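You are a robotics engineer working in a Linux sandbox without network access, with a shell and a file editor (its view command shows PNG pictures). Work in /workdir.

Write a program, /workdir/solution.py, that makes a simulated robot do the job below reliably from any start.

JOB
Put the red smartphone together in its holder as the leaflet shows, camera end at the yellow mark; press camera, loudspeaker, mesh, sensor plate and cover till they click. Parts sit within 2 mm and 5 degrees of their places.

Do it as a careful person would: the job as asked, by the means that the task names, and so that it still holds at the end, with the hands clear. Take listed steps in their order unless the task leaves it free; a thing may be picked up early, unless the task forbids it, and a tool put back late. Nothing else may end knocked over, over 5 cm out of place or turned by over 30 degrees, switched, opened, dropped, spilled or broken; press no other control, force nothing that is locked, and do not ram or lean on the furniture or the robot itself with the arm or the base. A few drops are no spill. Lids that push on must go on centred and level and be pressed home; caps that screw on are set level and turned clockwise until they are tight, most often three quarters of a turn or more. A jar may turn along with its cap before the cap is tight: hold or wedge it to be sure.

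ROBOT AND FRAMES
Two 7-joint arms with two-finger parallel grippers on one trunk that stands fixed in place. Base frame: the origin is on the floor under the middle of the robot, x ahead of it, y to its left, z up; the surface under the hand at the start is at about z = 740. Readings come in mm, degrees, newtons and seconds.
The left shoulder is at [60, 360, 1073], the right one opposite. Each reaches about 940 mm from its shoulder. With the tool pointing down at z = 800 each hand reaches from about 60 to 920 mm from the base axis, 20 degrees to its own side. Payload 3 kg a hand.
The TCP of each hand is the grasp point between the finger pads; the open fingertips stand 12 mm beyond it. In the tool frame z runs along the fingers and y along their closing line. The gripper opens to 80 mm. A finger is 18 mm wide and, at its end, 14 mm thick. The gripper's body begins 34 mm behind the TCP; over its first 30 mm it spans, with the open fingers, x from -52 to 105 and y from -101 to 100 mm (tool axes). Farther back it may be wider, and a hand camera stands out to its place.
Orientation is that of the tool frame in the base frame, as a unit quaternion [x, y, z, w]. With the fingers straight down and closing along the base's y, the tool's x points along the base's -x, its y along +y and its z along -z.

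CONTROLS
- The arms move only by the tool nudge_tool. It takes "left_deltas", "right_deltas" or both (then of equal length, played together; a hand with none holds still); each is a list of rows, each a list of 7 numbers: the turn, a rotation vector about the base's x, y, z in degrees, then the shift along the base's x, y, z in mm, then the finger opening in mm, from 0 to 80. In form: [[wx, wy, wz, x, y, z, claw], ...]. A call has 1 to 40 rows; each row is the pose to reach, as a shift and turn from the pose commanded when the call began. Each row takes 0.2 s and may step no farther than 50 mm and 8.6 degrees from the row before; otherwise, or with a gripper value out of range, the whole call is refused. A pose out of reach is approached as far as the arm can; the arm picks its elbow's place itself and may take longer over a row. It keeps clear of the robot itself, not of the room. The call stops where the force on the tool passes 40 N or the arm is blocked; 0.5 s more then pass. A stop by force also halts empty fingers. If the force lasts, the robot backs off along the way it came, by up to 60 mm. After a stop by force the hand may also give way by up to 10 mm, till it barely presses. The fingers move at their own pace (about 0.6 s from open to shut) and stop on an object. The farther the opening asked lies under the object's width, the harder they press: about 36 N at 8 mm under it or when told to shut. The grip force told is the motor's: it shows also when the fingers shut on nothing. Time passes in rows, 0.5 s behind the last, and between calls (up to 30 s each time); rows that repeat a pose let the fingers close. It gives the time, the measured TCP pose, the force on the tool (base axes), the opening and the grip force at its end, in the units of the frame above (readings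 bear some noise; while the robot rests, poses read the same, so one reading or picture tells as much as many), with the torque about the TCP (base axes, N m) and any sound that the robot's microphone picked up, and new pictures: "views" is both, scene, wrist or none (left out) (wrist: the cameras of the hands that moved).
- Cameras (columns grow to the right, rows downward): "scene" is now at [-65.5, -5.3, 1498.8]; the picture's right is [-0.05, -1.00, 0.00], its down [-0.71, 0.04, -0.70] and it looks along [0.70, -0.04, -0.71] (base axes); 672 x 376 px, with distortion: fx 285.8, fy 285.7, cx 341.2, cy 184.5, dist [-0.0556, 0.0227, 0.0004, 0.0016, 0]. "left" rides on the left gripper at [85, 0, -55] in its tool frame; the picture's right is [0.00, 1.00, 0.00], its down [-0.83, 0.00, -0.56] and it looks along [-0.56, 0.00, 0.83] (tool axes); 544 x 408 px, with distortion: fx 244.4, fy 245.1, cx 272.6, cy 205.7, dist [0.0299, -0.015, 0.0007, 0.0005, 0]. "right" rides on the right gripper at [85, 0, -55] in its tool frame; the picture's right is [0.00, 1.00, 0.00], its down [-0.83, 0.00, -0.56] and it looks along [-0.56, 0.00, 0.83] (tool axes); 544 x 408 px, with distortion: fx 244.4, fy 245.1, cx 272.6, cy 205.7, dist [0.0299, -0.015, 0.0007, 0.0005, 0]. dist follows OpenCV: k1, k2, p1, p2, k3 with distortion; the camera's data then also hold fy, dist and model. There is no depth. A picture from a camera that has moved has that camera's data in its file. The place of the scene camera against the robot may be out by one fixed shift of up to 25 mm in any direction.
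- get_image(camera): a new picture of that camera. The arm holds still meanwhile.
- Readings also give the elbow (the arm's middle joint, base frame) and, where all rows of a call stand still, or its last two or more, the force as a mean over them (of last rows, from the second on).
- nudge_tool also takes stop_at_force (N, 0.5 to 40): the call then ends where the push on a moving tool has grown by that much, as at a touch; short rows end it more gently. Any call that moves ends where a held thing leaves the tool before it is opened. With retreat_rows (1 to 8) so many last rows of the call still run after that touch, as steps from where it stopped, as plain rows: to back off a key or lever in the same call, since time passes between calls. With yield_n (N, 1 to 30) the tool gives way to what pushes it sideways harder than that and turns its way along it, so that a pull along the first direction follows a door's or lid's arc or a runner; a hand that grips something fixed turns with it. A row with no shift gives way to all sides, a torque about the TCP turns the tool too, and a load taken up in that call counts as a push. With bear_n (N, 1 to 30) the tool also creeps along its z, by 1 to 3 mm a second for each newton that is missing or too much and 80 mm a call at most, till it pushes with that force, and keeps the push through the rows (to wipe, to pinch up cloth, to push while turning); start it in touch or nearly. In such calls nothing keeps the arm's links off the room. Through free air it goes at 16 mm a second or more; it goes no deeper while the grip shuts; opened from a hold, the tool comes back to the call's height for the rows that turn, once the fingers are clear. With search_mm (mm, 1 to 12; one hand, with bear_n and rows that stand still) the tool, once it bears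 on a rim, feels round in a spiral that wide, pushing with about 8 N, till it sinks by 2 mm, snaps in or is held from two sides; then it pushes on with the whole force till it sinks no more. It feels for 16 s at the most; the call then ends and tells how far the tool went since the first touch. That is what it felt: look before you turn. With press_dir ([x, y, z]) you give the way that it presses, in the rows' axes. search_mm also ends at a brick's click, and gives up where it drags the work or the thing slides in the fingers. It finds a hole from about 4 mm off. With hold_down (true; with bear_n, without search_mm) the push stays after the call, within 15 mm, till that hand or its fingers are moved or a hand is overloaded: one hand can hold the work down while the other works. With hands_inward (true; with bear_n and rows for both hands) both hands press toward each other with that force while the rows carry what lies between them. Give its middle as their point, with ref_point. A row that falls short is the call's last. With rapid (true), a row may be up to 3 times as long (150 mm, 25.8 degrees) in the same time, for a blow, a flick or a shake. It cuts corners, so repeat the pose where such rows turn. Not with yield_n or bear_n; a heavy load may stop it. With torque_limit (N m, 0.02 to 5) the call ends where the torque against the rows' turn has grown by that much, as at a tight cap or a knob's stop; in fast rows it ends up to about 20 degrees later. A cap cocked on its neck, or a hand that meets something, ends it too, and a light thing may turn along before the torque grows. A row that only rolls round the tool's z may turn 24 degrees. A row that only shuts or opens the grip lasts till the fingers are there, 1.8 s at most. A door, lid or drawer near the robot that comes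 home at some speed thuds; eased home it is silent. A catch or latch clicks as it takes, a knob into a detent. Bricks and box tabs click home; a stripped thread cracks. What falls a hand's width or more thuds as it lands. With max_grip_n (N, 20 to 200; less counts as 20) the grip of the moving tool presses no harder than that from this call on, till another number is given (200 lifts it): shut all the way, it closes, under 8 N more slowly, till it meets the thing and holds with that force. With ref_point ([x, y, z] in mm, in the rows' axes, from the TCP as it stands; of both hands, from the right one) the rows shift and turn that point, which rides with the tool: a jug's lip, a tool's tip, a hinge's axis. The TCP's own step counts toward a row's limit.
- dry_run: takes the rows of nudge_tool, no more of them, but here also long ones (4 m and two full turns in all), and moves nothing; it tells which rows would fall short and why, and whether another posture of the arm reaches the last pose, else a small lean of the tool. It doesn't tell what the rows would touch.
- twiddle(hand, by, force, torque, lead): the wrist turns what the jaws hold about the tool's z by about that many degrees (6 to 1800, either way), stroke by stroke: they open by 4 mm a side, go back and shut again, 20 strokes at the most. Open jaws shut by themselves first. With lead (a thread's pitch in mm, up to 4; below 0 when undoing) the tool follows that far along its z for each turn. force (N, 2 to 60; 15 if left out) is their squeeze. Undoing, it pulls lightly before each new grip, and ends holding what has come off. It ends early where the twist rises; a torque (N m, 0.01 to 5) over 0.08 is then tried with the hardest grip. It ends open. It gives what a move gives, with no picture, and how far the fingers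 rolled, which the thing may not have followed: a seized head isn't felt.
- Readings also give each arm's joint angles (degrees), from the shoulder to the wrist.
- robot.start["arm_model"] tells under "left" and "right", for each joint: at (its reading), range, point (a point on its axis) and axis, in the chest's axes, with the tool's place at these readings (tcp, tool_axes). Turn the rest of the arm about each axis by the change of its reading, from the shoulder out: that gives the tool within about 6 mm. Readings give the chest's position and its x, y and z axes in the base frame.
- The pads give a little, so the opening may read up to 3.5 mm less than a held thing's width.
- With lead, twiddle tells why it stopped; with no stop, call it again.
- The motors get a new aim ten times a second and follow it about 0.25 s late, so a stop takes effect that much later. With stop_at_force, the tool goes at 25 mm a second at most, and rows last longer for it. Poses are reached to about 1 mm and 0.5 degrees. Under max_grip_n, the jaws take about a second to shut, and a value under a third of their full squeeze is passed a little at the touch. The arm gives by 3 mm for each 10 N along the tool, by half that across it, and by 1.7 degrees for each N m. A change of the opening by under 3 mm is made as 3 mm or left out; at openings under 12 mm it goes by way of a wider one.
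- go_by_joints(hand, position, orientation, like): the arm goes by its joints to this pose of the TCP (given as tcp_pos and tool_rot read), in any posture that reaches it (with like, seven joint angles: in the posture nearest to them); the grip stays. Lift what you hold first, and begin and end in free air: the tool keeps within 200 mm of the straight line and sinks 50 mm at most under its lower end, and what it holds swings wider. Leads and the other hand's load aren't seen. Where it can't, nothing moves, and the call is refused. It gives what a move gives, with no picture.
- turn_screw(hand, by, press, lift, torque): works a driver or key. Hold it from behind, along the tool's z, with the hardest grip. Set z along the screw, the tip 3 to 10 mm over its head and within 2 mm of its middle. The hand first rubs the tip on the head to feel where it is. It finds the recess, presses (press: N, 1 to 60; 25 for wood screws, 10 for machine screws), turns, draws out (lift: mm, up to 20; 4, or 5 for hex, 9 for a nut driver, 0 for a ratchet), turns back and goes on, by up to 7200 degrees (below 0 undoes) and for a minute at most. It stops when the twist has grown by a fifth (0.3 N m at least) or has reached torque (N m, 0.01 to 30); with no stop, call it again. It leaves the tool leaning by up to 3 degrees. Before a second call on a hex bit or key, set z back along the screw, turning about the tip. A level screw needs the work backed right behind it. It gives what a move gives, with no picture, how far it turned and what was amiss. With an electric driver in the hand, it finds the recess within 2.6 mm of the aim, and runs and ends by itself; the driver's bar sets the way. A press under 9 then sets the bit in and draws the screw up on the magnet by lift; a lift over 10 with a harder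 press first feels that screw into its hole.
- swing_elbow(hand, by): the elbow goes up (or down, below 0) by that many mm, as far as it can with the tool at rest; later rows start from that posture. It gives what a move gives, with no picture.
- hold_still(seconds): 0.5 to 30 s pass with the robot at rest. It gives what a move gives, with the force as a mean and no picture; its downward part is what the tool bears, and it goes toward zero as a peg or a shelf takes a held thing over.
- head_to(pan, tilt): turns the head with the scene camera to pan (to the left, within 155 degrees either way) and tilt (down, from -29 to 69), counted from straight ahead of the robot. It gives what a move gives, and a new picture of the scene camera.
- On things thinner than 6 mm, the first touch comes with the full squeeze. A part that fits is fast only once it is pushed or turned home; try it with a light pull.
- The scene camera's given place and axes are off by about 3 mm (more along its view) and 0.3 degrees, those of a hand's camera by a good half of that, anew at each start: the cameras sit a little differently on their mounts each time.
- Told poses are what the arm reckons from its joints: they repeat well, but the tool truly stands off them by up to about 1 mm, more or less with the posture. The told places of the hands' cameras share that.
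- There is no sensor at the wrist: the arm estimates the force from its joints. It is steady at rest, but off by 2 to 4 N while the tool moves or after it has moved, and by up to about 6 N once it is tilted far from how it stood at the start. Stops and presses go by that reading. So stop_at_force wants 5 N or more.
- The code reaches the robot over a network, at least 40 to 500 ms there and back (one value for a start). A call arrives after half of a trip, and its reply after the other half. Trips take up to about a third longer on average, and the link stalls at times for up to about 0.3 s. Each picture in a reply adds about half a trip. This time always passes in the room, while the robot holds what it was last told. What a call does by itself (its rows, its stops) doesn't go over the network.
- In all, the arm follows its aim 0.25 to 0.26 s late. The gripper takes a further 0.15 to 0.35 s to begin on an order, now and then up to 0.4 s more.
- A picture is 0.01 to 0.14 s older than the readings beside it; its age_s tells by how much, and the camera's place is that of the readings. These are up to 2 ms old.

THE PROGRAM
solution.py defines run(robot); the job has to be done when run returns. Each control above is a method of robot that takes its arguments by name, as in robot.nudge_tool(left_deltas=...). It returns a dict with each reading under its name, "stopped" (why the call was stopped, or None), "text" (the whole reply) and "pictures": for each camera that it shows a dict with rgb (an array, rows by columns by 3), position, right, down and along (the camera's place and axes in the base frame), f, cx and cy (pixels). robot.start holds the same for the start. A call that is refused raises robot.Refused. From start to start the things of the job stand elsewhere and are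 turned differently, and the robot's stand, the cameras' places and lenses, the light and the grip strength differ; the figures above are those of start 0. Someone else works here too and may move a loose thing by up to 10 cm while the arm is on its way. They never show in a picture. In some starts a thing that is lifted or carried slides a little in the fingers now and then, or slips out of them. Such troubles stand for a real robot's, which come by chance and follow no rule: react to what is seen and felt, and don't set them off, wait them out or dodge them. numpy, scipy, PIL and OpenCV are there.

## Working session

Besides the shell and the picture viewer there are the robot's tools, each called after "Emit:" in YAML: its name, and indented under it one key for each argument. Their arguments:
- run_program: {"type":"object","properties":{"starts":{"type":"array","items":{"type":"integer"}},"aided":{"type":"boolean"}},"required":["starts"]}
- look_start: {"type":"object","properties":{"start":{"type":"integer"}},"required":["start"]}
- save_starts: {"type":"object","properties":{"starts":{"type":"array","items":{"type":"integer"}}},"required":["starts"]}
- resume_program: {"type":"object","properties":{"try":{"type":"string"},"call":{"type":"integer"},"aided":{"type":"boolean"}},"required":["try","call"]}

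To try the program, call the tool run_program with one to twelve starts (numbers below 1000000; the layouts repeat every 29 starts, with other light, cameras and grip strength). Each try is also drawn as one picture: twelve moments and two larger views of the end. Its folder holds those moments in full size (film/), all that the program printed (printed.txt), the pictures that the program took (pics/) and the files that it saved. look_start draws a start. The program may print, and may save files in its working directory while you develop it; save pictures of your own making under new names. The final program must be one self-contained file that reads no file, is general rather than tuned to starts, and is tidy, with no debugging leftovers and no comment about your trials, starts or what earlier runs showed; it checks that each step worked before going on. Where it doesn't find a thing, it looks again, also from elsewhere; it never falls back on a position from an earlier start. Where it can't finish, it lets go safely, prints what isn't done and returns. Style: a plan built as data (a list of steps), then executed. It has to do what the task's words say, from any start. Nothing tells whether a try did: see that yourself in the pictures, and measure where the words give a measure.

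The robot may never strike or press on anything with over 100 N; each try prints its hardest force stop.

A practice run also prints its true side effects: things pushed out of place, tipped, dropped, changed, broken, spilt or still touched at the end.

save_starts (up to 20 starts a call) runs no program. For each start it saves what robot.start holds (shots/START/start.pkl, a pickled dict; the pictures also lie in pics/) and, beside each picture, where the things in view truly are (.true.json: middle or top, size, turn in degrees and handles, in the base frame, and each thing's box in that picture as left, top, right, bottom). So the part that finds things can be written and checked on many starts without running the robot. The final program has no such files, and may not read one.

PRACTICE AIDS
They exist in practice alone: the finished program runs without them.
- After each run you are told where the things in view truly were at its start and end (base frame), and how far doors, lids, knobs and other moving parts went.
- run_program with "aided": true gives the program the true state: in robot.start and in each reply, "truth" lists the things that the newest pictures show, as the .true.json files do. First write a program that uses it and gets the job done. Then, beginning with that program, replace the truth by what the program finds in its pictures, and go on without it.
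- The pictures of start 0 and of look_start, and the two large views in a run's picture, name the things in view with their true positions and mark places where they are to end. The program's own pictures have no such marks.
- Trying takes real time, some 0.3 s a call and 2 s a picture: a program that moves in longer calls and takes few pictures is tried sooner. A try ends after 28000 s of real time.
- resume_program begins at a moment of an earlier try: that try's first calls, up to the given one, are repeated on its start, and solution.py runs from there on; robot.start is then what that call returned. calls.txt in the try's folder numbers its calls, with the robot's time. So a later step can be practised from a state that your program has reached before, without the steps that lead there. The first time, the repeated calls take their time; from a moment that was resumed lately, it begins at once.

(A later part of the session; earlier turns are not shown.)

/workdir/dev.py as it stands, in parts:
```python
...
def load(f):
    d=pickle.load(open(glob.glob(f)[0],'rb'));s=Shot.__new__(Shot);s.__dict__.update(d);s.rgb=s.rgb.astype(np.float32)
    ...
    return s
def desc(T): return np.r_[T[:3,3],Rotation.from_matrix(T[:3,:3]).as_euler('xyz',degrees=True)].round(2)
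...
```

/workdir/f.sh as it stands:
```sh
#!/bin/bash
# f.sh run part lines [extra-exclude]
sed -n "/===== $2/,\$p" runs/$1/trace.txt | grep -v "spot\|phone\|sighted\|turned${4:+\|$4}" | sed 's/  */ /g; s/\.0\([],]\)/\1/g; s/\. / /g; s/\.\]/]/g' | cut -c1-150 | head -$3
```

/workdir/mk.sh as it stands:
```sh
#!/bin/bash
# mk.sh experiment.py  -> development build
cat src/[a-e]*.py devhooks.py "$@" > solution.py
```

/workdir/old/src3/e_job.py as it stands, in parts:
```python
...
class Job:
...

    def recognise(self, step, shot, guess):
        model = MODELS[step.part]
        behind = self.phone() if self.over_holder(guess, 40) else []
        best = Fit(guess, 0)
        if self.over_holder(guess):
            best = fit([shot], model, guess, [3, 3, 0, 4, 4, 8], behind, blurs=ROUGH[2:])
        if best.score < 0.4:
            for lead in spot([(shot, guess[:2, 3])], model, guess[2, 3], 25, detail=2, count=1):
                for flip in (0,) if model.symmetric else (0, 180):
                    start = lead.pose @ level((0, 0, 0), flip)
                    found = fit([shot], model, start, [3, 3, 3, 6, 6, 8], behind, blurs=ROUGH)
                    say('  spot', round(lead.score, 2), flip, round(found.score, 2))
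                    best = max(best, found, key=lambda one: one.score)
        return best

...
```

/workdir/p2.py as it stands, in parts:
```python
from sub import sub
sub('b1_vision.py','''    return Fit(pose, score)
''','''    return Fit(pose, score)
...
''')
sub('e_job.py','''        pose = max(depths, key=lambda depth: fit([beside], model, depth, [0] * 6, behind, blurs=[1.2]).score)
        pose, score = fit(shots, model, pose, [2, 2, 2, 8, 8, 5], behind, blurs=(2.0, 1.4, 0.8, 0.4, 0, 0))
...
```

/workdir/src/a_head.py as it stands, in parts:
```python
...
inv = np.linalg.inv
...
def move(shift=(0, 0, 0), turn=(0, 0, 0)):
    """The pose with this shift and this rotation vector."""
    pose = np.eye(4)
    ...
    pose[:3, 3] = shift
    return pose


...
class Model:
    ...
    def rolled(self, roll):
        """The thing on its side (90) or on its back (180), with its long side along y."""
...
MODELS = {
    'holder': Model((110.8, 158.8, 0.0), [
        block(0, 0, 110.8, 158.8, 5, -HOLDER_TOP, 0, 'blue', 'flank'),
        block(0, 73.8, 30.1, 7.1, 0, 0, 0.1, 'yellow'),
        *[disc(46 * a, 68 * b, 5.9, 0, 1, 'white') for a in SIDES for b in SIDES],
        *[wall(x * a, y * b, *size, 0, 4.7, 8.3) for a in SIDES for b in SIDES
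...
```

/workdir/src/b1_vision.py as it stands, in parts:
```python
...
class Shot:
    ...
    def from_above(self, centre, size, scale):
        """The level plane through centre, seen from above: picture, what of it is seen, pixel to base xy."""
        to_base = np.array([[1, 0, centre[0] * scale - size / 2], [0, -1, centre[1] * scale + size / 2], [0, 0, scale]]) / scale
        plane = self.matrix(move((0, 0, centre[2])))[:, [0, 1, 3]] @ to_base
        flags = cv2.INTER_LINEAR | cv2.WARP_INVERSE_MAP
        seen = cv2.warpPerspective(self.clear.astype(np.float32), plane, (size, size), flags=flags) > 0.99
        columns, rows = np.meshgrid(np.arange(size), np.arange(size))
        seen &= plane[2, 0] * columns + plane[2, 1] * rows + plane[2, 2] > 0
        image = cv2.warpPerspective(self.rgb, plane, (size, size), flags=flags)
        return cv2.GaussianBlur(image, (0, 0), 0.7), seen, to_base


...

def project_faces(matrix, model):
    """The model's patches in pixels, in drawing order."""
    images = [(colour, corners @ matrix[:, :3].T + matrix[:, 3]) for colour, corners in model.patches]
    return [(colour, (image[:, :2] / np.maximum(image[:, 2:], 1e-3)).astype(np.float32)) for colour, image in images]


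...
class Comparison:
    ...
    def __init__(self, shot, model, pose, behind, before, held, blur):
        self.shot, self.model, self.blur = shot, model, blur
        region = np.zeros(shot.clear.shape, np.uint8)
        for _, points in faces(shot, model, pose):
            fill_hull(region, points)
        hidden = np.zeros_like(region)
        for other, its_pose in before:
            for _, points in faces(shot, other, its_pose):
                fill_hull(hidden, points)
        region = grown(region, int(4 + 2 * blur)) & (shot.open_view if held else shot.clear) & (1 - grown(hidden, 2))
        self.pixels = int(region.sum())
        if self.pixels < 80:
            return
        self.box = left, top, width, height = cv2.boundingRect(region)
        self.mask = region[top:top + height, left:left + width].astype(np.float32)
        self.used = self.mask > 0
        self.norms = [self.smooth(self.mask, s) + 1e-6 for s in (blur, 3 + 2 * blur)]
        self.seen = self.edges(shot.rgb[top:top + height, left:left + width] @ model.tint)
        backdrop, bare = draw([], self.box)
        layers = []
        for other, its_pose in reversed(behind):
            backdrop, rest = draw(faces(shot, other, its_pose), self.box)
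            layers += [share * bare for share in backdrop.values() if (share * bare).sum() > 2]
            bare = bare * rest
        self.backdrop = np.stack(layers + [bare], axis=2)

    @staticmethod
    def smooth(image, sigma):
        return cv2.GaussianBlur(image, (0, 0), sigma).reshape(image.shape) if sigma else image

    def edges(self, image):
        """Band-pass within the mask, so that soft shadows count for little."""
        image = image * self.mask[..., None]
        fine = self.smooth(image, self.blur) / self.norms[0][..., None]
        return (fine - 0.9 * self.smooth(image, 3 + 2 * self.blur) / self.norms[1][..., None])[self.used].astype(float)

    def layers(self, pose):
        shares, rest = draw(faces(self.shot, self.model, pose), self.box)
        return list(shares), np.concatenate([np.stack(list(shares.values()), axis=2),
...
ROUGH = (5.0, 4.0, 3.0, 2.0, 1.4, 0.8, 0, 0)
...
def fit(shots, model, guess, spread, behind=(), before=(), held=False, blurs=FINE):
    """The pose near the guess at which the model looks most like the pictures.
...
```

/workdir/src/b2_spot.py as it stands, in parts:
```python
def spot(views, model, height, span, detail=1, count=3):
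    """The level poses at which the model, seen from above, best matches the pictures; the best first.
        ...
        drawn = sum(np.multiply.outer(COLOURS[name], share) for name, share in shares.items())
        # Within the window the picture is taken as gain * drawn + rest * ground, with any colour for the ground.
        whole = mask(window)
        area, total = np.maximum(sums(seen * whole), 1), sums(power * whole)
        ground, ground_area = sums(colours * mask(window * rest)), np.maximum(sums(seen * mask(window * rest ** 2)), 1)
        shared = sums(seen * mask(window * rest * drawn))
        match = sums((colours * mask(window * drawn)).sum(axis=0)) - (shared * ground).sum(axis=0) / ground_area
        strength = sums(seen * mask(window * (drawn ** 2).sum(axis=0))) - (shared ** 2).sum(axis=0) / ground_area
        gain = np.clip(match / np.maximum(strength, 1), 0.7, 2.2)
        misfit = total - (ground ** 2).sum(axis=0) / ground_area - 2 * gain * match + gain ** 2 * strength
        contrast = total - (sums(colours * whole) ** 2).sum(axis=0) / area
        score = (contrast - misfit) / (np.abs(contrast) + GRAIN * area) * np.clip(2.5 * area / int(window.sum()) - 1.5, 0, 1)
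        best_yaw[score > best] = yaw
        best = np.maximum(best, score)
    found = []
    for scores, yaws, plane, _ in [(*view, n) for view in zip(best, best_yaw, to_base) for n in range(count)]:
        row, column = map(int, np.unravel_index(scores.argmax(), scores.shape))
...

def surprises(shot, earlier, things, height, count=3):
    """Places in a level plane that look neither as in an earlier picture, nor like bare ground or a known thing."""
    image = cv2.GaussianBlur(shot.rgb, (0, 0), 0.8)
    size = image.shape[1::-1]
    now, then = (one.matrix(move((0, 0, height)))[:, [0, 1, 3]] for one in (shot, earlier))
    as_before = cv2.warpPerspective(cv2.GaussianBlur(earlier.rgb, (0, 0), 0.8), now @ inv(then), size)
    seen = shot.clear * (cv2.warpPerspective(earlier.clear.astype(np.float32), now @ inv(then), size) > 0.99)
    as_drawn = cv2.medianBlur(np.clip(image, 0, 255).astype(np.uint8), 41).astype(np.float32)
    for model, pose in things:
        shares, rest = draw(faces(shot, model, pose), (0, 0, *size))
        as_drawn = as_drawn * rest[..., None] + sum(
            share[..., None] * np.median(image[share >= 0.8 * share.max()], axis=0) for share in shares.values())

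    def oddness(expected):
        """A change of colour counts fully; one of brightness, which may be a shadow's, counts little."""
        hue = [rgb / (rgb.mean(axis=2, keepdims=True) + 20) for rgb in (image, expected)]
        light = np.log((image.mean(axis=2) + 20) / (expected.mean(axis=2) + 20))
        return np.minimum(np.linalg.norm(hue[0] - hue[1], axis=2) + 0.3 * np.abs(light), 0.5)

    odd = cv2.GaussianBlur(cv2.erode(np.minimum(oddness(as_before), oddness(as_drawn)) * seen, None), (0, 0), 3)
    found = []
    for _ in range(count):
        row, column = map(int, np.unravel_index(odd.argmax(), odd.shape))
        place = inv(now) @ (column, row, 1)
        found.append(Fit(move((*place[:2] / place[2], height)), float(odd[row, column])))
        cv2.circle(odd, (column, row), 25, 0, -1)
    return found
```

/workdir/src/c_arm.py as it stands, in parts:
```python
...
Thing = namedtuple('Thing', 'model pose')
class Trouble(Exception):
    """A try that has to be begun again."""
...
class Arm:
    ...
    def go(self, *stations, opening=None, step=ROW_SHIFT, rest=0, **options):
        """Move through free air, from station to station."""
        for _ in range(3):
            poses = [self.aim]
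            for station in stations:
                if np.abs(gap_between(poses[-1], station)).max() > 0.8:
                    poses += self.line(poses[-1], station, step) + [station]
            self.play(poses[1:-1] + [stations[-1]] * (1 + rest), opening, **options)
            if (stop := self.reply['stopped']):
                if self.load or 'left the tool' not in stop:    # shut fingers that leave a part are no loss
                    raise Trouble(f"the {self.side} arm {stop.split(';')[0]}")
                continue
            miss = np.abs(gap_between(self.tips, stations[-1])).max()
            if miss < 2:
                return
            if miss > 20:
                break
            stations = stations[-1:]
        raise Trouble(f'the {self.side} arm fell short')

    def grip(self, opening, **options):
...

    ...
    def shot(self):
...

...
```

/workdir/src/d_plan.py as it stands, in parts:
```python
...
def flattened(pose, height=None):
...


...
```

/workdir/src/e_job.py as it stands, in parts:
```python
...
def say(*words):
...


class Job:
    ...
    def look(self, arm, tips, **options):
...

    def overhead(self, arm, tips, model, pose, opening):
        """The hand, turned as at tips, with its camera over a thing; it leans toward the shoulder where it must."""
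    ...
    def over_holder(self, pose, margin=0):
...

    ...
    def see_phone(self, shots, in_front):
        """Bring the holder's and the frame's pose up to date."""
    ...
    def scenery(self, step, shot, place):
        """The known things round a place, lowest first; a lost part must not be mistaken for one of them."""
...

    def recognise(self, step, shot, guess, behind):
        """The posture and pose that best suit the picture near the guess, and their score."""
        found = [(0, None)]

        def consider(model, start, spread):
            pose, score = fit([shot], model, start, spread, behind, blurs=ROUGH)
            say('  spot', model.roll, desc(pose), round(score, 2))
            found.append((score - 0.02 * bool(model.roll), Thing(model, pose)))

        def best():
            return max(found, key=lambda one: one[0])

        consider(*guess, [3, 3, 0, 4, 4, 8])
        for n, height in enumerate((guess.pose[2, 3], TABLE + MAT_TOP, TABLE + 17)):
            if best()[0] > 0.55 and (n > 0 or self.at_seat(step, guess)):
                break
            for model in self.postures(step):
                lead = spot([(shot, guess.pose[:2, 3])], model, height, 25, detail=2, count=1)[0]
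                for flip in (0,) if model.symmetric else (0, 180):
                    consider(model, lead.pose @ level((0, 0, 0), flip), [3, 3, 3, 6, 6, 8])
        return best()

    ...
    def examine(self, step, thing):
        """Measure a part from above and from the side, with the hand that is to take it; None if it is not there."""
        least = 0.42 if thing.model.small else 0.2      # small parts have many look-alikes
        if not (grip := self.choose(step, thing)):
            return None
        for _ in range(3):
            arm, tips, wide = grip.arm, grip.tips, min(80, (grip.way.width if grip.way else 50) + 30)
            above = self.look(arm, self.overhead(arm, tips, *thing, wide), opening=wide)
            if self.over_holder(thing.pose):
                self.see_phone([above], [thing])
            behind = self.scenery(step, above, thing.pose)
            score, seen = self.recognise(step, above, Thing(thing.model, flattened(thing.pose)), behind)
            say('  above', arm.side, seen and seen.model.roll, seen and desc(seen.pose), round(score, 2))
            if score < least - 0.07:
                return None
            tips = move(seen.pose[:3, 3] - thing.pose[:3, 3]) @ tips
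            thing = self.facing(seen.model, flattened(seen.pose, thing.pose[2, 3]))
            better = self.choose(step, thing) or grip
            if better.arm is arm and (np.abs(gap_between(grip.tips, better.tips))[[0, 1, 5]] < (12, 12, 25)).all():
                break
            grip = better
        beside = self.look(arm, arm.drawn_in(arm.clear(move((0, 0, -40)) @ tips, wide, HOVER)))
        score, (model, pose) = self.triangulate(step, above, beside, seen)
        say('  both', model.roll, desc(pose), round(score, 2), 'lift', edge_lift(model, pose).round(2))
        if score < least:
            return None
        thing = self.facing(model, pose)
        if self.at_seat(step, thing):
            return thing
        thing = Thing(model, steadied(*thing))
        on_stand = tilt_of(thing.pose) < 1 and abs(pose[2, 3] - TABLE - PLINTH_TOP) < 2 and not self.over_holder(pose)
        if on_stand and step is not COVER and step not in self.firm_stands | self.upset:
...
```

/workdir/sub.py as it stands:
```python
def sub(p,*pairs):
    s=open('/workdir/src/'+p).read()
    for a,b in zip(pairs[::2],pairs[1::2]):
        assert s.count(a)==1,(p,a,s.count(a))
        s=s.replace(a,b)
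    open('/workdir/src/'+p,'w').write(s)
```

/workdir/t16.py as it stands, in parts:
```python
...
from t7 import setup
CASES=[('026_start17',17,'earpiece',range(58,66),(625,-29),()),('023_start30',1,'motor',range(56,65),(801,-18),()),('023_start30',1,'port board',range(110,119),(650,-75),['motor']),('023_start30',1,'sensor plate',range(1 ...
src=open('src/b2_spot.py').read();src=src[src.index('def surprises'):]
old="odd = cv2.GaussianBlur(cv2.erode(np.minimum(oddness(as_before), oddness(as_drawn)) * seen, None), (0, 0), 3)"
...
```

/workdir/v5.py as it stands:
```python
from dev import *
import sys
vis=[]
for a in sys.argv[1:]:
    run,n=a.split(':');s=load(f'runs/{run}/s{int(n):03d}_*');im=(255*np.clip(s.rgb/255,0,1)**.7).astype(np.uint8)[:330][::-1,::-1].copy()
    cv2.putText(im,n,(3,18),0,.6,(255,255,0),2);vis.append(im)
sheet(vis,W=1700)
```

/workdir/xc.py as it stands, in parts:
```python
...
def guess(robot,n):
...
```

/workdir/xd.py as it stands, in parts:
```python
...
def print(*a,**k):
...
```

```bash
cd /workdir && cat > p3.py <<'EOF'
from sub import sub
sub('b2_spot.py','''    def oddness(expected):
        """A change of colour counts fully; one of brightness, which may be a shadow's, counts little."""
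        hue = [rgb / (rgb.mean(axis=2, keepdims=True) + 20) for rgb in (image, expected)]
        light = np.log((image.mean(axis=2) + 20) / (expected.mean(axis=2) + 20))
        return np.minimum(np.linalg.norm(hue[0] - hue[1], axis=2) + 0.3 * np.abs(light), 0.5)

    odd = cv2.GaussianBlur(cv2.erode(np.minimum(oddness(as_before), oddness(as_drawn)) * seen, None), (0, 0), 3)
''','''    odd = cv2.erode(np.minimum(difference(image, as_before), difference(image, as_drawn)) * seen, None)
    clutter = difference(as_before, blurred(as_before, 4))
    odd = blurred(odd, 3) / (0.03 + blurred(clutter, 6))
''',
'''def surprises(''','''def difference(one, other):
    """A change of colour counts fully; one of brightness, which may be a shadow's, counts little."""
    lights = [rgb.mean(axis=2) + 20 for rgb in (one, other)]
    hue = np.linalg.norm(one / lights[0][..., None] - other / lights[1][..., None], axis=2)
    return np.minimum(hue + 0.3 * np.abs(np.log(lights[0] / lights[1])), 0.5)


def surprises(''',
'image = cv2.GaussianBlur(shot.rgb, (0, 0), 0.8)','image = blurred(shot.rgb, 0.8)',
'cv2.warpPerspective(cv2.GaussianBlur(earlier.rgb, (0, 0), 0.8), now','cv2.warpPerspective(blurred(earlier.rgb, 0.8), now',
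'''for share in shares.values())

    odd =''','''for share in shares.values())
    odd =''')
sub('b1_vision.py','''    @staticmethod
    def smooth(image, sigma):
        return cv2.GaussianBlur(image, (0, 0), sigma).reshape(image.shape) if sigma else image

''','',
'''def project_faces(''','''def blurred(image, sigma):
    return cv2.GaussianBlur(image, (0, 0), sigma).reshape(image.shape) if sigma else image


def project_faces(''',
'[self.smooth(self.mask, s)','[blurred(self.mask, s)','fine = self.smooth(image','fine = blurred(image','0.9 * self.smooth(image','0.9 * blurred(image',
'return cv2.GaussianBlur(image, (0, 0), 0.7), seen','return blurred(image, 0.7), seen')
sub('c_arm.py','''            if (stop := self.reply['stopped']):
                if self.load or 'left the tool' not in stop:    # shut fingers that leave a part are no loss
                    raise Trouble(f"the {self.side} arm {stop.split(';')[0]}")
                continue
''','''            if (stop := self.reply['stopped']):
                if self.load and 'left the tool' in stop:       # it fell some way back from where the hand has stopped
                    back = (poses[0] - self.tips)[:3, 3] * (1, 1, 0)
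                    fallen = move(back * 30 / max(30, np.linalg.norm(back))) @ self.tips @ self.load.pose
                    self.load = Thing(self.load.model, inv(self.tips) @ fallen)
                if self.load or 'left the tool' not in stop:    # shut fingers that leave a part are no loss
                    raise Trouble(f"the {self.side} arm {stop.split(';')[0]}")
                continue
''')
EOF
python3 p3.py; cat > t18.py <<'EOF'
from dev import *
import dev
src=open('src/b2_spot.py').read()
s=load('runs/026_start17/s057_*');m=MODELS['earpiece']
for lo in (0.7,0.55,0.4):
    exec(src.replace('0.7, 2.2)',f'{lo}, 2.2)'),dev.__dict__)
    for M in (m,m.rolled(180)):
        l=dev.spot([(s,(622,-25))],M,741,25,detail=2,count=1)[0];f=fit([s],M,l.pose,[3,3,3,6,6,8],blurs=ROUGH);print(lo,M.roll,desc(l.pose),round(l.score,2),desc(f.pose),round(f.score,2))
print(s.rgb[200:204,270:273].mean((0,1)))
EOF
python3 t18.py
```

```text
0.7 0 [595.5   1.5 741.    0.    0.    0. ] 0.0 [595.96   1.64 740.79   4.32  -1.3   -2.26] -25.36
0.7 180 [595.5   1.5 741.    0.    0.    0. ] 0.0 [595.99   1.59 740.76   3.31   0.55  -1.18] -9.68
0.55 0 [595.5   1.5 741.    0.    0.    0. ] 0.0 [595.96   1.64 740.79   4.32  -1.3   -2.26] -25.36
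0.55 180 [623.5 -29.5 741.    0.    0.    0. ] 0.18 [623.07 -29.79 745.72  -8.14  -3.47  -2.69] -0.02
0.4 0 [595.5   1.5 741.    0.    0.    0. ] 0.0 [595.96   1.64 740.79   4.32  -1.3   -2.26] -25.36
0.4 180 [623.5 -29.5 741.    0.    0.    0. ] 0.18 [623.07 -29.79 745.72  -8.14  -3.47  -2.69] -0.02
[65.5  74.58 66.33]
```

```bash
cd /workdir && cat > p4.py <<'EOF'
from sub import sub
sub('e_job.py','''        for _ in range(3):
            arm, tips, wide = grip.arm, grip.tips, min(80, (grip.way.width if grip.way else 50) + 30)
            above = self.look(arm, self.overhead(arm, tips, *thing, wide), opening=wide)
            if self.over_holder(thing.pose):
                self.see_phone([above], [thing])
            behind = self.scenery(step, above, thing.pose)
            score, seen = self.recognise(step, above, Thing(thing.model, flattened(thing.pose)), behind)
            say('  above', arm.side, seen and seen.model.roll, seen and desc(seen.pose), round(score, 2))
            if score < least - 0.07:
                return None
''','''        above = seen = None
        for _ in range(3):
            arm, tips, wide = grip.arm, grip.tips, min(80, (grip.way.width if grip.way else 50) + 30)
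            shot = self.look(arm, self.overhead(arm, tips, *thing, wide), opening=wide)
            if self.over_holder(thing.pose):
                self.see_phone([shot], [thing])
            score, found = self.recognise(step, shot, Thing(thing.model, flattened(thing.pose)))
            say('  above', arm.side, found and found.model.roll, found and desc(found.pose), round(score, 2))
            if score < least - 0.07:
                break
            above, seen = shot, found
''',
'''            grip = better
        beside''','''            grip = better
        if not seen:
            return None
        beside''',
'''    def recognise(self, step, shot, guess, behind):''','''    def recognise(self, step, shot, guess):''',
'''        found = [(0, None)]

''','''        found, behind = [(0, None)], self.scenery(step, shot, guess.pose)

''')
EOF
python3 p4.py; ./mk.sh xd.py xf.py
```

```text
(no output)
```

Emit:
run_program:
  starts: [62,63,71,86]
  aided: true

```text
start 62: the program ran to its end; ended at 2420 s after 823 calls; force stops 6, the hardest at 47 N; side effects: none; picture: runs/028_start62/film.png
truly, at the start (base frame, mm): compact phone frame middle [666.0, 167.0, 752.0], turned -78.0 degrees; earpiece middle [682.0, -244.0, 752.0], turned -81.0 degrees; vibration motor middle [633.0, -249.0, 752.0], turned -87.0 degrees; charging port board middle [734.0, -238.0, 752.0], turned -87.0 degrees; small main board middle [839.0, -226.0, 752.0], turned -82.0 degrees; compact battery middle [814.0, -146.0, 753.0], turned -86.0 degrees; twin camera middle [741.0, -155.0, 753.0], turned -88.0 degrees; loudspeaker middle [685.0, -161.0, 752.0], turned -81.0 degrees; slotted speaker mesh middle [629.0, -167.0, 751.0], turned -84.0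 degrees; fingerprint sensor plate middle [786.0, -232.0, 750.0], turned -86.0 degrees; compact back cover middle [700.0, 66.0, 748.0], turned 82.0 degrees; parts mat middle [673.0, 124.0, 745.0], turned -80.0 degrees; new small screen middle [640.0, -370.0, 752.0], turned -90.0 degrees; parts mat middle [728.0, -370.0, 745.0], turned -90.0 degrees; parts mat middle [730.0, -198.0, 745.0], turned -84.0 degrees; keypad middle [712.0, -505.0, 762.0], turned -90.0 degrees
truly, at the end (base frame, mm): compact phone frame middle [748.0, -30.0, 754.0], turned -90.0 degrees; earpiece middle [799.0, -38.0, 758.0], turned -90.0 degrees; vibration motor middle [799.0, -51.0, 758.0], turned -90.0 degrees; charging port board middle [699.0, -17.0, 760.0], turned -90.0 degrees; small main board middle [869.0, -56.0, 742.0], turned -130.0 degrees; compact battery middle [738.0, -30.0, 758.0], turned -90.0 degrees; twin camera middle [800.0, -17.0, 759.0], turned -90.0 degrees; loudspeaker middle [698.0, -44.0, 758.0], turned -90.0 degrees; fingerprint sensor plate middle [853.0, -45.0, 744.0], turned -120.0 degrees; compact back cover middle [748.0, -30.0, 759.0], turned -90.0 degrees; new small screen middle [640.0, -370.0, 752.0], turned -90.0 degrees; keypad middle [712.0, -505.0, 762.0], turned -90.0 degrees; front cover middle [738.0, -505.0, 760.0], turned -90.0 degrees; parts mat middle [728.0, -370.0, 745.0], turned -90.0 degrees; cracked small screen middle [764.0, -505.0, 760.0], turned -90.0 degrees; red scrap tray middle [738.0, -635.0, 751.0], turned -90.0 degrees
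frame: the left arm stopped in row 0: the held thing left the tool; trying again
camera: the right arm stopped in row 0: the held thing left the tool; trying again
earpiece: the right arm stopped in row 0: the held thing left the tool; trying again
motor: the right arm stopped in row 0: the held thing left the tool; trying again
loudspeaker: the right arm stopped in row 0: the held thing left the tool; trying again
mesh: the right arm stopped in row 0: the held thing left the tool; trying again
mesh: the fingers closed to 0.0 mm on it; trying again
mesh: the fingers closed to 0.0 mm on it; trying again
FAILED the mesh cannot be gripped where it lies [702.0, -13.0, 757.0] -112.0 0
port board: the right arm stopped in row 0: the held thing left the tool; trying again
FAILED the port board could not be seated [700.0, -17.0, 760.0] -90.0 0
main board: the right arm stopped in row 0: the held thing left the tool; trying again
main board: the fingers closed to 0.0 mm on it; trying again
main board: the fingers closed to 0.0 mm on it; trying again
FAILED the main board is out of reach [878.0, -32.0, 742.0] -125.0 180
sensor plate: the right arm stopped in row 0: the held thing left the tool; trying again
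sensor plate: the fingers closed to 53.9 mm on it; trying again
sensor plate: the fingers did not get down beside it; trying again
sensor plate: the fingers did not get down beside it; trying again
sensor plate: the fingers did not get down beside it; trying again
sensor plate: the fingers did not get down beside it; trying again
FAILED the sensor plate cannot be gripped where it lies [853.0, -45.0, 744.0] -120.0 170
battery: the right arm stopped in row 0: the held thing left the tool; trying again
cover: the right arm stopped in row 0: the held thing left the tool; trying again
calls 823 real 2086

start 63: the program ran to its end; ended at 1850 s after 556 calls; force stops 5, the hardest at 40 N; side effects: none; picture: runs/028_start63/film.png
truly, at the start (base frame, mm): compact phone frame middle [705.0, 225.0, 752.0], turned -102.0 degrees; earpiece middle [654.0, -187.0, 752.0], turned -91.0 degrees; vibration motor middle [604.0, -184.0, 752.0], turned -97.0 degrees; charging port board middle [706.0, -190.0, 752.0], turned -97.0 degrees; small main board middle [811.0, -197.0, 752.0], turned -92.0 degrees; compact battery middle [801.0, -114.0, 753.0], turned -96.0 degrees; twin camera middle [727.0, -109.0, 753.0], turned -98.0 degrees; loudspeaker middle [671.0, -106.0, 752.0], turned -91.0 degrees; slotted speaker mesh middle [615.0, -102.0, 751.0], turned -94.0 degrees; fingerprint sensor plate middle [758.0, -193.0, 750.0], turned -96.0 degrees; compact back cover middle [616.0, 129.0, 747.0], turned -174.0 degrees; parts mat middle [694.0, 182.0, 745.0], turned -104.0 degrees; new small screen middle [640.0, -320.0, 752.0], turned -90.0 degrees; parts mat middle [728.0, -320.0, 745.0], turned -90.0 degrees; parts mat middle [708.0, -150.0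, 745.0], turned -94.0 degrees; keypad middle [712.0, -455.0, 762.0], turned -90.0 degrees
truly, at the end (base frame, mm): compact phone frame middle [748.0, 20.0, 754.0], turned -90.0 degrees; compact battery middle [738.0, 19.0, 758.0], turned -90.0 degrees; fingerprint sensor plate middle [875.0, 5.0, 742.0], turned -89.0 degrees; compact back cover middle [748.0, 20.0, 759.0], turned -90.0 degrees; new small screen middle [640.0, -320.0, 752.0], turned -90.0 degrees; keypad middle [712.0, -455.0, 762.0], turned -90.0 degrees; front cover middle [738.0, -455.0, 760.0], turned -90.0 degrees; cracked small screen middle [764.0, -455.0, 760.0], turned -90.0 degrees; parts mat middle [728.0, -320.0, 745.0], turned -90.0 degrees; red scrap tray middle [738.0, -585.0, 751.0], turned -90.0 degrees; parts mat middle [694.0, 183.0, 745.0], turned -104.0 degrees; parts mat middle [705.0, -150.0, 745.0], turned -93.0 degrees
frame: the left arm stopped in row 11 (left hand): the held thing left the tool; trying again
frame: the left arm stopped in row 1 (left hand): the force on the tool passed its limit at 40 N (the readings are from after the stop); trying again
camera: the left arm stopped in row 0: the held thing left the tool; trying again
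earpiece: the left arm stopped in row 8 (left hand): the held thing left the tool; trying again
motor: the left arm stopped in row 0: the held thing left the tool; trying again
mesh: the right arm stopped in row 0: the held thing left the tool; trying again
port board: the right arm stopped in row 0: the held thing left the tool; trying again
main board: the right arm stopped in row 0: the held thing left the tool; trying again
sensor plate: the right arm stopped in row 0: the held thing left the tool; trying again
sensor plate: the fingers closed to 0.0 mm on it; trying again
FAILED the sensor plate is out of reach [875.0, 5.0, 742.0] -89.0 0
battery: the right arm stopped in row 0: the held thing left the tool; trying again
cover: the right arm stopped in row 0: the held thing left the tool; trying again
calls 556 real 1682

start 71: the program ran to its end; ended at 1907 s after 581 calls; force stops 0; side effects: none; picture: runs/028_start71/film.png
truly, at the start (base frame, mm): compact phone frame middle [716.0, 292.0, 752.0], turned -89.0 degrees; earpiece middle [651.0, -158.0, 752.0], turned -85.0 degrees; vibration motor middle [601.0, -160.0, 752.0], turned -91.0 degrees; charging port board middle [703.0, -157.0, 752.0], turned -91.0 degrees; small main board middle [809.0, -154.0, 752.0], turned -86.0 degrees; compact battery middle [790.0, -72.0, 753.0], turned -90.0 degrees; twin camera middle [716.0, -75.0, 753.0], turned -92.0 degrees; loudspeaker middle [660.0, -76.0, 752.0], turned -85.0 degrees; slotted speaker mesh middle [604.0, -78.0, 751.0], turned -88.0 degrees; fingerprint sensor plate middle [755.0, -155.0, 750.0], turned -90.0 degrees; compact back cover middle [783.0, 171.0, 747.0], turned -80.0 degrees; new small screen middle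 [640.0, -270.0, 752.0], turned -90.0 degrees; parts mat middle [715.0, 248.0, 745.0], turned -91.0 degrees; parts mat middle [728.0, -270.0, 745.0], turned -90.0 degrees; keypad middle [712.0, -405.0, 762.0], turned -90.0 degrees; parts mat middle [702.0, -117.0, 745.0], turned -88.0 degrees
truly, at the end (base frame, mm): compact phone frame middle [748.0, 70.0, 754.0], turned -90.0 degrees; earpiece middle [816.0, 0.0, 746.0], turned -71.0 degrees; compact back cover middle [748.0, 70.0, 759.0], turned -90.0 degrees; keypad middle [712.0, -405.0, 762.0], turned -90.0 degrees; new small screen middle [640.0, -270.0, 752.0], turned -90.0 degrees; front cover middle [738.0, -405.0, 760.0], turned -90.0 degrees; cracked small screen middle [764.0, -405.0, 760.0], turned -90.0 degrees; red scrap tray middle [738.0, -535.0, 751.0], turned -90.0 degrees; parts mat middle [728.0, -270.0, 745.0], turned -90.0 degrees; parts mat middle [715.0, 248.0, 745.0], turned -91.0 degrees
frame: the left arm stopped in row 0: the held thing left the tool; trying again
camera: the left arm stopped in row 0: the held thing left the tool; trying again
earpiece: the left arm stopped in row 0: the held thing left the tool; trying again
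earpiece: the fingers did not get down beside it; trying again
FAILED the earpiece was not found [816.0, 0.0, 746.0] -46.0 90
motor: the left arm stopped in row 0: the held thing left the tool; trying again
loudspeaker: the left arm stopped in row 0: the held thing left the tool; trying again
mesh: the left arm stopped in row 0: the held thing left the tool; trying again
port board: the right arm stopped in row 0: the held thing left the tool; trying again
main board: the right arm stopped in row 0: the held thing left the tool; trying again
sensor plate: the right arm stopped in row 0: the held thing left the tool; trying again
battery: the right arm stopped in row 0: the held thing left the tool; trying again
battery: the fingers did not get down beside it; trying again
battery: the fingers did not get down beside it; trying again
battery: the fingers did not get down beside it; trying again
battery: the fingers did not get down beside it; trying again
battery: the left arm stopped in row 11 (left hand): the held thing left the tool; trying again
cover: the left arm stopped in row 0: the held thing left the tool; trying again
calls 581 real 1668

start 86: the program ran to its end; ended at 998 s after 383 calls; force stops 1, the hardest at 40 N; side effects: none; picture: runs/028_start86/film.png
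truly, at the start (base frame, mm): compact phone frame middle [526.0, 131.0, 752.0], turned -50.0 degrees; earpiece middle [759.0, -178.0, 752.0], turned -45.0 degrees; vibration motor middle [722.0, -211.0, 752.0], turned -51.0 degrees; charging port board middle [797.0, -143.0, 752.0], turned -51.0 degrees; small main board middle [876.0, -72.0, 752.0], turned -46.0 degrees; compact battery middle [809.0, -22.0, 753.0], turned -50.0 degrees; twin camera middle [754.0, -71.0, 753.0], turned -52.0 degrees; loudspeaker middle [713.0, -109.0, 752.0], turned -45.0 degrees; slotted speaker mesh middle [671.0, -147.0, 751.0], turned -48.0 degrees; fingerprint sensor plate middle [836.0, -108.0, 750.0], turned -50.0 degrees; compact back cover middle [531.0, -8.0, 747.0], turned 123.0 degrees; parts mat middle [553.0, 97.0, 745.0], turned -52.0 degrees; leaflet middle [913.0, 225.0, 873.0], turned -34.0 degrees; parts mat middle [770.0, -113.0, 745.0], turned -48.0 degrees; new small screen middle [856.0, -304.0, 752.0], turned -45.0 degrees
truly, at the end (base frame, mm): compact phone frame middle [692.0, 12.0, 754.0], turned -45.0 degrees; earpiece middle [733.0, 45.0, 758.0], turned -45.0 degrees; vibration motor middle [743.0, 35.0, 758.0], turned -45.0 degrees; charging port board middle [647.0, -14.0, 757.0], turned -45.0 degrees; compact battery middle [685.0, 5.0, 758.0], turned -45.0 degrees; twin camera middle [719.0, 59.0, 759.0], turned -45.0 degrees; loudspeaker middle [666.0, -33.0, 758.0], turned -45.0 degrees; slotted speaker mesh middle [663.0, -36.0, 761.0], turned -45.0 degrees; fingerprint sensor plate middle [714.0, 35.0, 760.0], turned -44.0 degrees; compact back cover middle [692.0, 12.0, 759.0], turned -45.0 degrees; parts mat middle [553.0, 97.0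, 745.0], turned -52.0 degrees; new small screen middle [856.0, -304.0, 752.0], turned -45.0 degrees
frame: the left arm stopped in row 0: the held thing left the tool; trying again
motor: the right arm stopped in row 0: the held thing left the tool; trying again
motor: the fingers did not get down beside it; trying again
motor: the fingers closed to 24.1 mm on it; trying again
loudspeaker: the right arm stopped in row 0: the held thing left the tool; trying again
main board: the right arm stopped in row 0: the held thing left the tool; trying again
sensor plate: the right arm stopped in row 0: the held thing left the tool; trying again
battery: the right arm stopped in row 0: the held thing left the tool; trying again
cover: the right arm stopped in row 0: the held thing left the tool; trying again
calls 383 real 896
```

```bash
cd /workdir && echo == 63; ./f.sh 028_start63 frame 26 "lead\|change"; grep -h -B1 "passed its limit" runs/028_start63/log.txt runs/028_start86/log.txt | sed 's/  */ /g; s/[a-z]* joints allow[^|]*//' | cut -c1-210 | head -20; echo == 71;  ./f.sh 028_start71 earpiece 48 "change" | tail -40
```

```text
== 63
#17 ===== frame real 55
#18 [s014] ([705, 225, 752], -102, 0, [750, 755])
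#18 above left 0 [ 705.1 225.02 750.73 -0.13 0.14 -102.03] 0.79
#19 [s015] ([705, 225, 752], -102, 0, [750, 755])
#19 both 0 [ 705.12 225 750.66 -0.1 0.14 -102.04] 0.78 lift [0.07 0.11]
#21 at grip left [ 0 0 0.4 0 0 90 ] 0 72 0 True [ 0.18 -0.17 -0.14 0.01 -0.11 0.02]
#22 gap 57.3
#22 [s016] ([705, 225, 753], -102, 1, [750, 756])
#22 true-held [-0.21 -0.21 -0.16] tilt 1 exp 0.0
#22 held [-0.12 -0 -0.22 0.21 0 0 ] 0.68
!! frame: the left arm stopped in row 11 (left hand): the held thing left the tool; trying again
#25 DROP at [743.5, 49.2, 787.8]
#29 [s017] ([737, 100, 750], -90, 10, [743, 758])
#29 above left 0 [736.82 99.53 748.3 -0.04 -9.84 -90 ] 0.83
#30 [s018] ([737, 100, 750], -90, 10, [743, 758])
#30 above left 0 [736.76 99.41 748.49 -0.04 -9.89 -90.08] 0.83
#31 [s019] ([737, 100, 750], -90, 10, [743, 758])
#31 both 0 [736.75 99.41 748.3 -0.03 -9.95 -90.06] 0.81 lift [5.01 0.03]
#31 drag [-3.88 24.7 0 ]
#36 [s020] ([735, 97, 750], -90, 11, [743, 758])
#36 above left 0 [735.32 97.32 748.41 -0.08 -10.42 -90.1 ] 0.8
#37 [s021] ([735, 97, 750], -90, 11, [743, 758])
#37 above left 0 [735.67 97.15 748.81 -0.01 -10.5 -90.02] 0.82
#38 [s022] ([735, 97, 750], -90, 11, [743, 758])
#38 both 0 [735.56 97.15 748.76 0.01 -10.46 -90.02] 0.8 lift [5.26 0.02]
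#38 drag [-6.84 44.48 0 ]
#33 nudge_tool left t=107.2 real=117/0.7 (2, array([-0. , 0. , -0. , -0.02, -0.08, -6.99, 0. ])) {} at [737.2, 100.5, 768.6] F [-1.0, -0.8, -0.2] w 0.3 0.1 
#34 nudge_tool left t=109.1 real=118/1.1 (13, array([-0. , 0. , 0. , -5.05, 32.1 , 0. , 0. ])) {'bear_n': 6, 'press_dir': [0, 0, -1]} at [736.6, 99.6, 764.7] F [0.4, -0.9, 1.9] w 0.3 0.0 | stops so far: 1, the 
--
#40 nudge_tool left t=133.6 real=145/0.8 (2, array([-0. , 0. , 0. , -0.05, -0.26, -6.83, 0. ])) {} at [736.1, 98.5, 767.9] F [-0.3, 0.0, -0.1] w 14.1 0.0 | stops so far: 1, the hardest at 40 N
#41 nudge_tool left t=135.1 real=146/1.1 (19, array([-0. , 0. , -0. , -8.89, 57.82, 0. , 0. ])) {'bear_n': 6, 'press_dir': [0, 0, -1]} at [736.1, 97.9, 765.4] F [-0.9, 0.1, 0.3] w 0.0 0.0 | stops so far: 2, the
#42 nudge_tool left t=135.9 real=146/0.6 (3, array([ 0., 0., 0., 0., 0., 15., 0.])) {} at [736.2, 97.9, 764.6] F [-0.8, -0.1, 4.3] w 0.0 0.3 | stops so far: 3, the hardest at 40 N | stopped in row 1 (left hand)
#43 nudge_tool left t=137.1 real=147/0.9 (5, array([ 0., 0., 0., 0., 0., 0., 10.])) {} at [736.2, 98.4, 765.7] F [0.3, 0.4, 0.6] w 9.9 0.0 | stops so far: 4, the hardest at 40 N | stopped in row 1 (left hand): 
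--
#61 nudge_tool right t=220.1 real=235/1.4 (2, array([ 0. , 0. , -0. , 0.1 , -0.16, -7.08, 0. ])) {} at [743.2, 96.1, 770.5] F [-0.3, 1.1, 1.0] w 0.0 20.4 | stops so far: 4, the hardest at 40 N
#62 nudge_tool right t=221.9 real=237/1.6 (19, array([ -0. , 0. , -0. , -32.6 , 48.57, 0. , 0. ])) {'bear_n': 6, 'press_dir': [0, 0, -1]} at [742.4, 96.8, 767.7] F [-0.2, 2.1, 1.5] w 1.3 2.0 | stops so far: 5, 
--
#132 nudge_tool left t=332.2 real=286/0.5 (3, array([ 0. , 0. , -0. , -0.1 , -0.08, -0.24, 27. ])) {'stop_at_force': 12} at [606.4, -74.8, 752.5] F [-3.3, 2.9, 2.4] w 26.9 0.2 
#133 nudge_tool left t=333.2 real=287/0.9 (5, array([ 0., 0., -0., 0., 0., 0., 0.])) {'max_grip_n': 20, 'views': 'wrist'} at [606.8, -74.6, 752.4] F [-1.2, 1.2, -0.9] w 24.1 0.2 | stops so far: 1, the hardest a
== 71
#89 [s044] ([650, -158, 753], -85, 1, [751, 756])
#89 true-held [-0.3 -0.11 0.78] tilt 1 exp 0.3
#89 held [ 0.01 0.01 0.96 -0 0.99 -0 ] 0.64
#91 DROP at [795.2, 7, 793]
!! earpiece: the left arm stopped in row 0: the held thing left the tool; trying again
#94 lead [776.93 -16 754 0 0 -90.18] 0
#95 [s045] ([816, 0, 746], -46, 90, [740, 751])
#95 above left 90 [766.35 -27.24 775.57 -7.32 -7.8 -1 ] 0.19
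#96 [s046] ([816, 0, 746], -46, 90, [740, 751])
#97 [s047] ([816, 0, 746], -46, 90, [740, 751])
#98 [s048] ([816, 0, 746], -46, 90, [740, 751])
#99 [s049] ([816, 0, 746], -46, 90, [740, 751])
#101 [s050] ([816, 0, 746], -46, 90, [740, 751])
#102 [s051] ([816, 0, 746], -46, 90, [740, 751])
#103 [s052] ([816, 0, 746], -46, 90, [740, 751])
#104 [s053] ([816, 0, 746], -46, 90, [740, 751])
#104 lead [789.23 86.01 757 0 0 -90.1 ] 0
#106 [s054] ([816, 0, 746], -46, 90, [740, 751])
#106 above left None None 0
#106 lead [ 687.28 -275.56 750 0 0 0 ] 0
#108 [s055] ([816, 0, 746], -46, 90, [740, 751])
#108 above right 180 [ 706.21 -281.1 750.39 -0.97 0.77 0.03] 0.37
#109 [s056] ([816, 0, 746], -46, 90, [740, 751])
#109 above right 180 [ 707.68 -284.07 750.1 -15.54 -4.28 -0.36] 0.2
#110 [s057] ([816, 0, 746], -46, 90, [740, 751])
#110 both 180 [ 707.23 -282.76 743.99 -12.06 -1.63 -0.89] 0.44 lift [0.16 1.34]
#112 at grip right [ -0 -10.28 0.3 0 0 90 ] 0 25 0 False [ 0.27 0.14 -4.88 -0.2 0.03 -0.11]
!! earpiece: the fingers did not get down beside it; trying again
#114 lead [ 707.23 -282.76 743.99 -12.05 -0 -1.07] 0
#116 [s058] ([816, 0, 746], -46, 90, [740, 751])
#116 above right 180 [ 704.1 -254.26 767.66 0.3 -8.27 89.88] 0.38
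#117 [s059] ([816, 0, 746], -46, 90, [740, 751])
#117 above right 180 [ 696.41 -260.36 771.6 -6.77 -12.35 92.5 ] 0.25
#118 [s060] ([816, 0, 746], -46, 90, [740, 751])
#118 both 180 [ 702.4 -261.69 741.64 6.54 1 89.47] -1.58 lift [0.1 0.73]
#119 [s061] ([816, 0, 746], -46, 90, [740, 751])
#120 [s062] ([816, 0, 746], -46, 90, [740, 751])
#121 [s063] ([816, 0, 746], -46, 90, [740, 751])
#122 [s064] ([816, 0, 746], -46, 90, [740, 751])
#124 [s065] ([816, 0, 746], -46, 90, [740, 751])
```

```bash
cd /workdir && sed -n '32,35p;41,44p' runs/028_start63/log.txt | sed 's/  */ /g; s/[a-z]* joints allow[^|]*//' | cut -c1-420; sed -n '131,134p' runs/028_start86/log.txt | sed 's/  */ /g; s/[a-z]* joints allow[^|]*//' | cut -c1-420; ./f.sh 028_start63 frame 90 "lead\|change\|above" | tail -n +18 | head -40;  python3 v5.py 028_start63:19 028_start63:22 028_start71:45 028_start71:52 028_start71:53 028_start71:57
```

```text
#32 nudge_tool left t=106.0 real=116/3.7 (7, array([ 0. , 0. , 0.49, 0.05, 0.92, -3.87, 0. ])) {} at [736.8, 100.6, 775.0] F [-0.1, -1.2, 0.0] w 30.7 0.0 
#33 nudge_tool left t=107.2 real=117/0.7 (2, array([-0. , 0. , -0. , -0.02, -0.08, -6.99, 0. ])) {} at [737.2, 100.5, 768.6] F [-1.0, -0.8, -0.2] w 0.3 0.1 
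#34 nudge_tool left t=109.1 real=118/1.1 (13, array([-0. , 0. , 0. , -5.05, 32.1 , 0. , 0. ])) {'bear_n': 6, 'press_dir': [0, 0, -1]} at [736.6, 99.6, 764.7] F [0.4, -0.9, 1.9] w 0.3 0.0 | stops so far: 1, the hardest at 40 N | stopped in row 5 (left hand): the force on the tool passed its limit at 40 N (the readings are from after the stop); the commanded pose is now the measured one
#35 nudge_tool left t=110.4 real=119/0.8 (3, array([ 0., 0., -0., 0., 0., 15., 0.])) {} at [736.9, 100.2, 778.8] F [0.4, -0.5, -1.5] w 0.3 0.1 | stops so far: 1, the hardest at 40 N
#41 nudge_tool left t=135.1 real=146/1.1 (19, array([-0. , 0. , -0. , -8.89, 57.82, 0. , 0. ])) {'bear_n': 6, 'press_dir': [0, 0, -1]} at [736.1, 97.9, 765.4] F [-0.9, 0.1, 0.3] w 0.0 0.0 | stops so far: 2, the hardest at 40 N | stopped in row 4 (left hand): the force on the tool passed its limit at 40 N (the readings are from after the stop); the commanded pose is now the measured one
#42 nudge_tool left t=135.9 real=146/0.6 (3, array([ 0., 0., 0., 0., 0., 15., 0.])) {} at [736.2, 97.9, 764.6] F [-0.8, -0.1, 4.3] w 0.0 0.3 | stops so far: 3, the hardest at 40 N | stopped in row 1 (left hand): the force on the tool passed its limit at 40 N (the readings are from after the stop); the commanded pose is now the measured one
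#43 nudge_tool left t=137.1 real=147/0.9 (5, array([ 0., 0., 0., 0., 0., 0., 10.])) {} at [736.2, 98.4, 765.7] F [0.3, 0.4, 0.6] w 9.9 0.0 | stops so far: 4, the hardest at 40 N | stopped in row 1 (left hand): the force on the tool passed its limit at 40 N (the readings are from after the stop); the commanded pose is now the measured one
#44 nudge_tool left t=138.4 real=148/0.8 (3, array([ 0. , 0. , 0. , 0. , 0. , 13.36, 10. ])) {} at [735.9, 98.3, 778.3] F [0.7, -0.1, 0.0] w 9.9 0.1 | stops so far: 4, the hardest at 40 N
#131 nudge_tool left t=330.9 real=286/0.7 (3, array([ 0. , 0. , -0. , 0.11, -0.03, -0.19, 27. ])) {'stop_at_force': 12} at [606.4, -74.8, 752.5] F [-3.3, 2.8, 2.3] w 26.9 0.3 
#132 nudge_tool left t=332.2 real=286/0.5 (3, array([ 0. , 0. , -0. , -0.1 , -0.08, -0.24, 27. ])) {'stop_at_force': 12} at [606.4, -74.8, 752.5] F [-3.3, 2.9, 2.4] w 26.9 0.2 
#133 nudge_tool left t=333.2 real=287/0.9 (5, array([ 0., 0., -0., 0., 0., 0., 0.])) {'max_grip_n': 20, 'views': 'wrist'} at [606.8, -74.6, 752.4] F [-1.2, 1.2, -0.9] w 24.1 0.2 | stops so far: 1, the hardest at 40 N | stopped in row 1 (left hand): the force on the tool passed its limit at 40 N (the readings are from after the stop); the commanded pose is now the measured one
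#134 nudge_tool left t=335.4 real=288/0.8 (5, array([-0. , -0. , 0. , 0. , 0. , 0. , 34.1])) {} at [606.7, -74.8, 752.4] F [-1.9, 0.8, -1.8] w 33.9 0.0 | stops so far: 1, the hardest at 40 N
#37 [s021] ([735, 97, 750], -90, 11, [743, 758])
#38 [s022] ([735, 97, 750], -90, 11, [743, 758])
#38 both 0 [735.56 97.15 748.76 0.01 -10.46 -90.02] 0.8 lift [5.26 0.02]
#38 drag [-6.84 44.48 0 ]
!! frame: the left arm stopped in row 1 (left hand): the force on the tool passed its limit at 40 N (the readings are from after the stop); trying aga
#45 [s023] ([738, 96, 751], -90, 11, [743, 759])
#46 [s024] ([738, 96, 751], -90, 11, [743, 759])
#47 [s025] ([738, 96, 751], -90, 11, [743, 759])
#48 [s026] ([738, 96, 751], -90, 11, [743, 759])
#49 [s027] ([738, 96, 751], -90, 11, [743, 759])
#51 [s028] ([738, 96, 751], -90, 11, [743, 759])
#52 [s029] ([738, 96, 751], -90, 11, [743, 759])
#53 [s030] ([738, 96, 751], -90, 11, [743, 759])
#54 [s031] ([738, 96, 751], -90, 11, [743, 759])
#56 [s032] ([738, 96, 751], -90, 11, [743, 759])
#58 [s033] ([738, 96, 751], -90, 11, [743, 759])
#59 [s034] ([738, 96, 751], -90, 11, [743, 759])
#59 both 0 [737.52 94.98 748.71 -0.06 -11.02 -90.01] 0.73 lift [5.54 0.06]
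#59 drag [-25.08 37.36 0 ]
#66 [s035] ([736, 95, 751], -90, 11, [743, 759])
#67 [s036] ([736, 95, 751], -90, 11, [743, 759])
#68 [s037] ([736, 95, 751], -90, 11, [743, 759])
#69 [s038] ([736, 95, 751], -90, 11, [743, 759])
#70 [s039] ([736, 95, 751], -90, 11, [743, 759])
#72 [s040] ([736, 95, 751], -90, 11, [743, 759])
#73 [s041] ([736, 95, 751], -90, 11, [743, 759])
#74 [s042] ([736, 95, 751], -90, 11, [743, 759])
#75 [s043] ([736, 95, 751], -90, 11, [743, 759])
#77 [s044] ([736, 95, 751], -90, 11, [743, 759])
#79 [s045] ([736, 95, 751], -90, 11, [743, 759])
#80 [s046] ([736, 95, 751], -90, 11, [743, 759])
#80 both 0 [736.17 94.71 748.78 -0.13 -11.06 -90.02] 0.74 lift [5.56 0.13]
#80 drag [ 8.66 44.16 0 ]
#87 [s047] ([738, 106, 745], -90, 0, [743, 748])
#88 [s048] ([738, 106, 745], -90, 0, [743, 748])
#89 [s049] ([738, 106, 745], -90, 0, [743, 748])
#89 both 0 [737.55 106.57 743.63 -0.01 0.02 -89.9 ] 0.83 lift [0.01 0.01]
#89 drag [-15.9 19.29 0 ]
#95 [s050] ([723, 123, 745], -89, 0, [743, 748])
#96 [s051] ([723, 123, 745], -89, 0, [743, 748])
```

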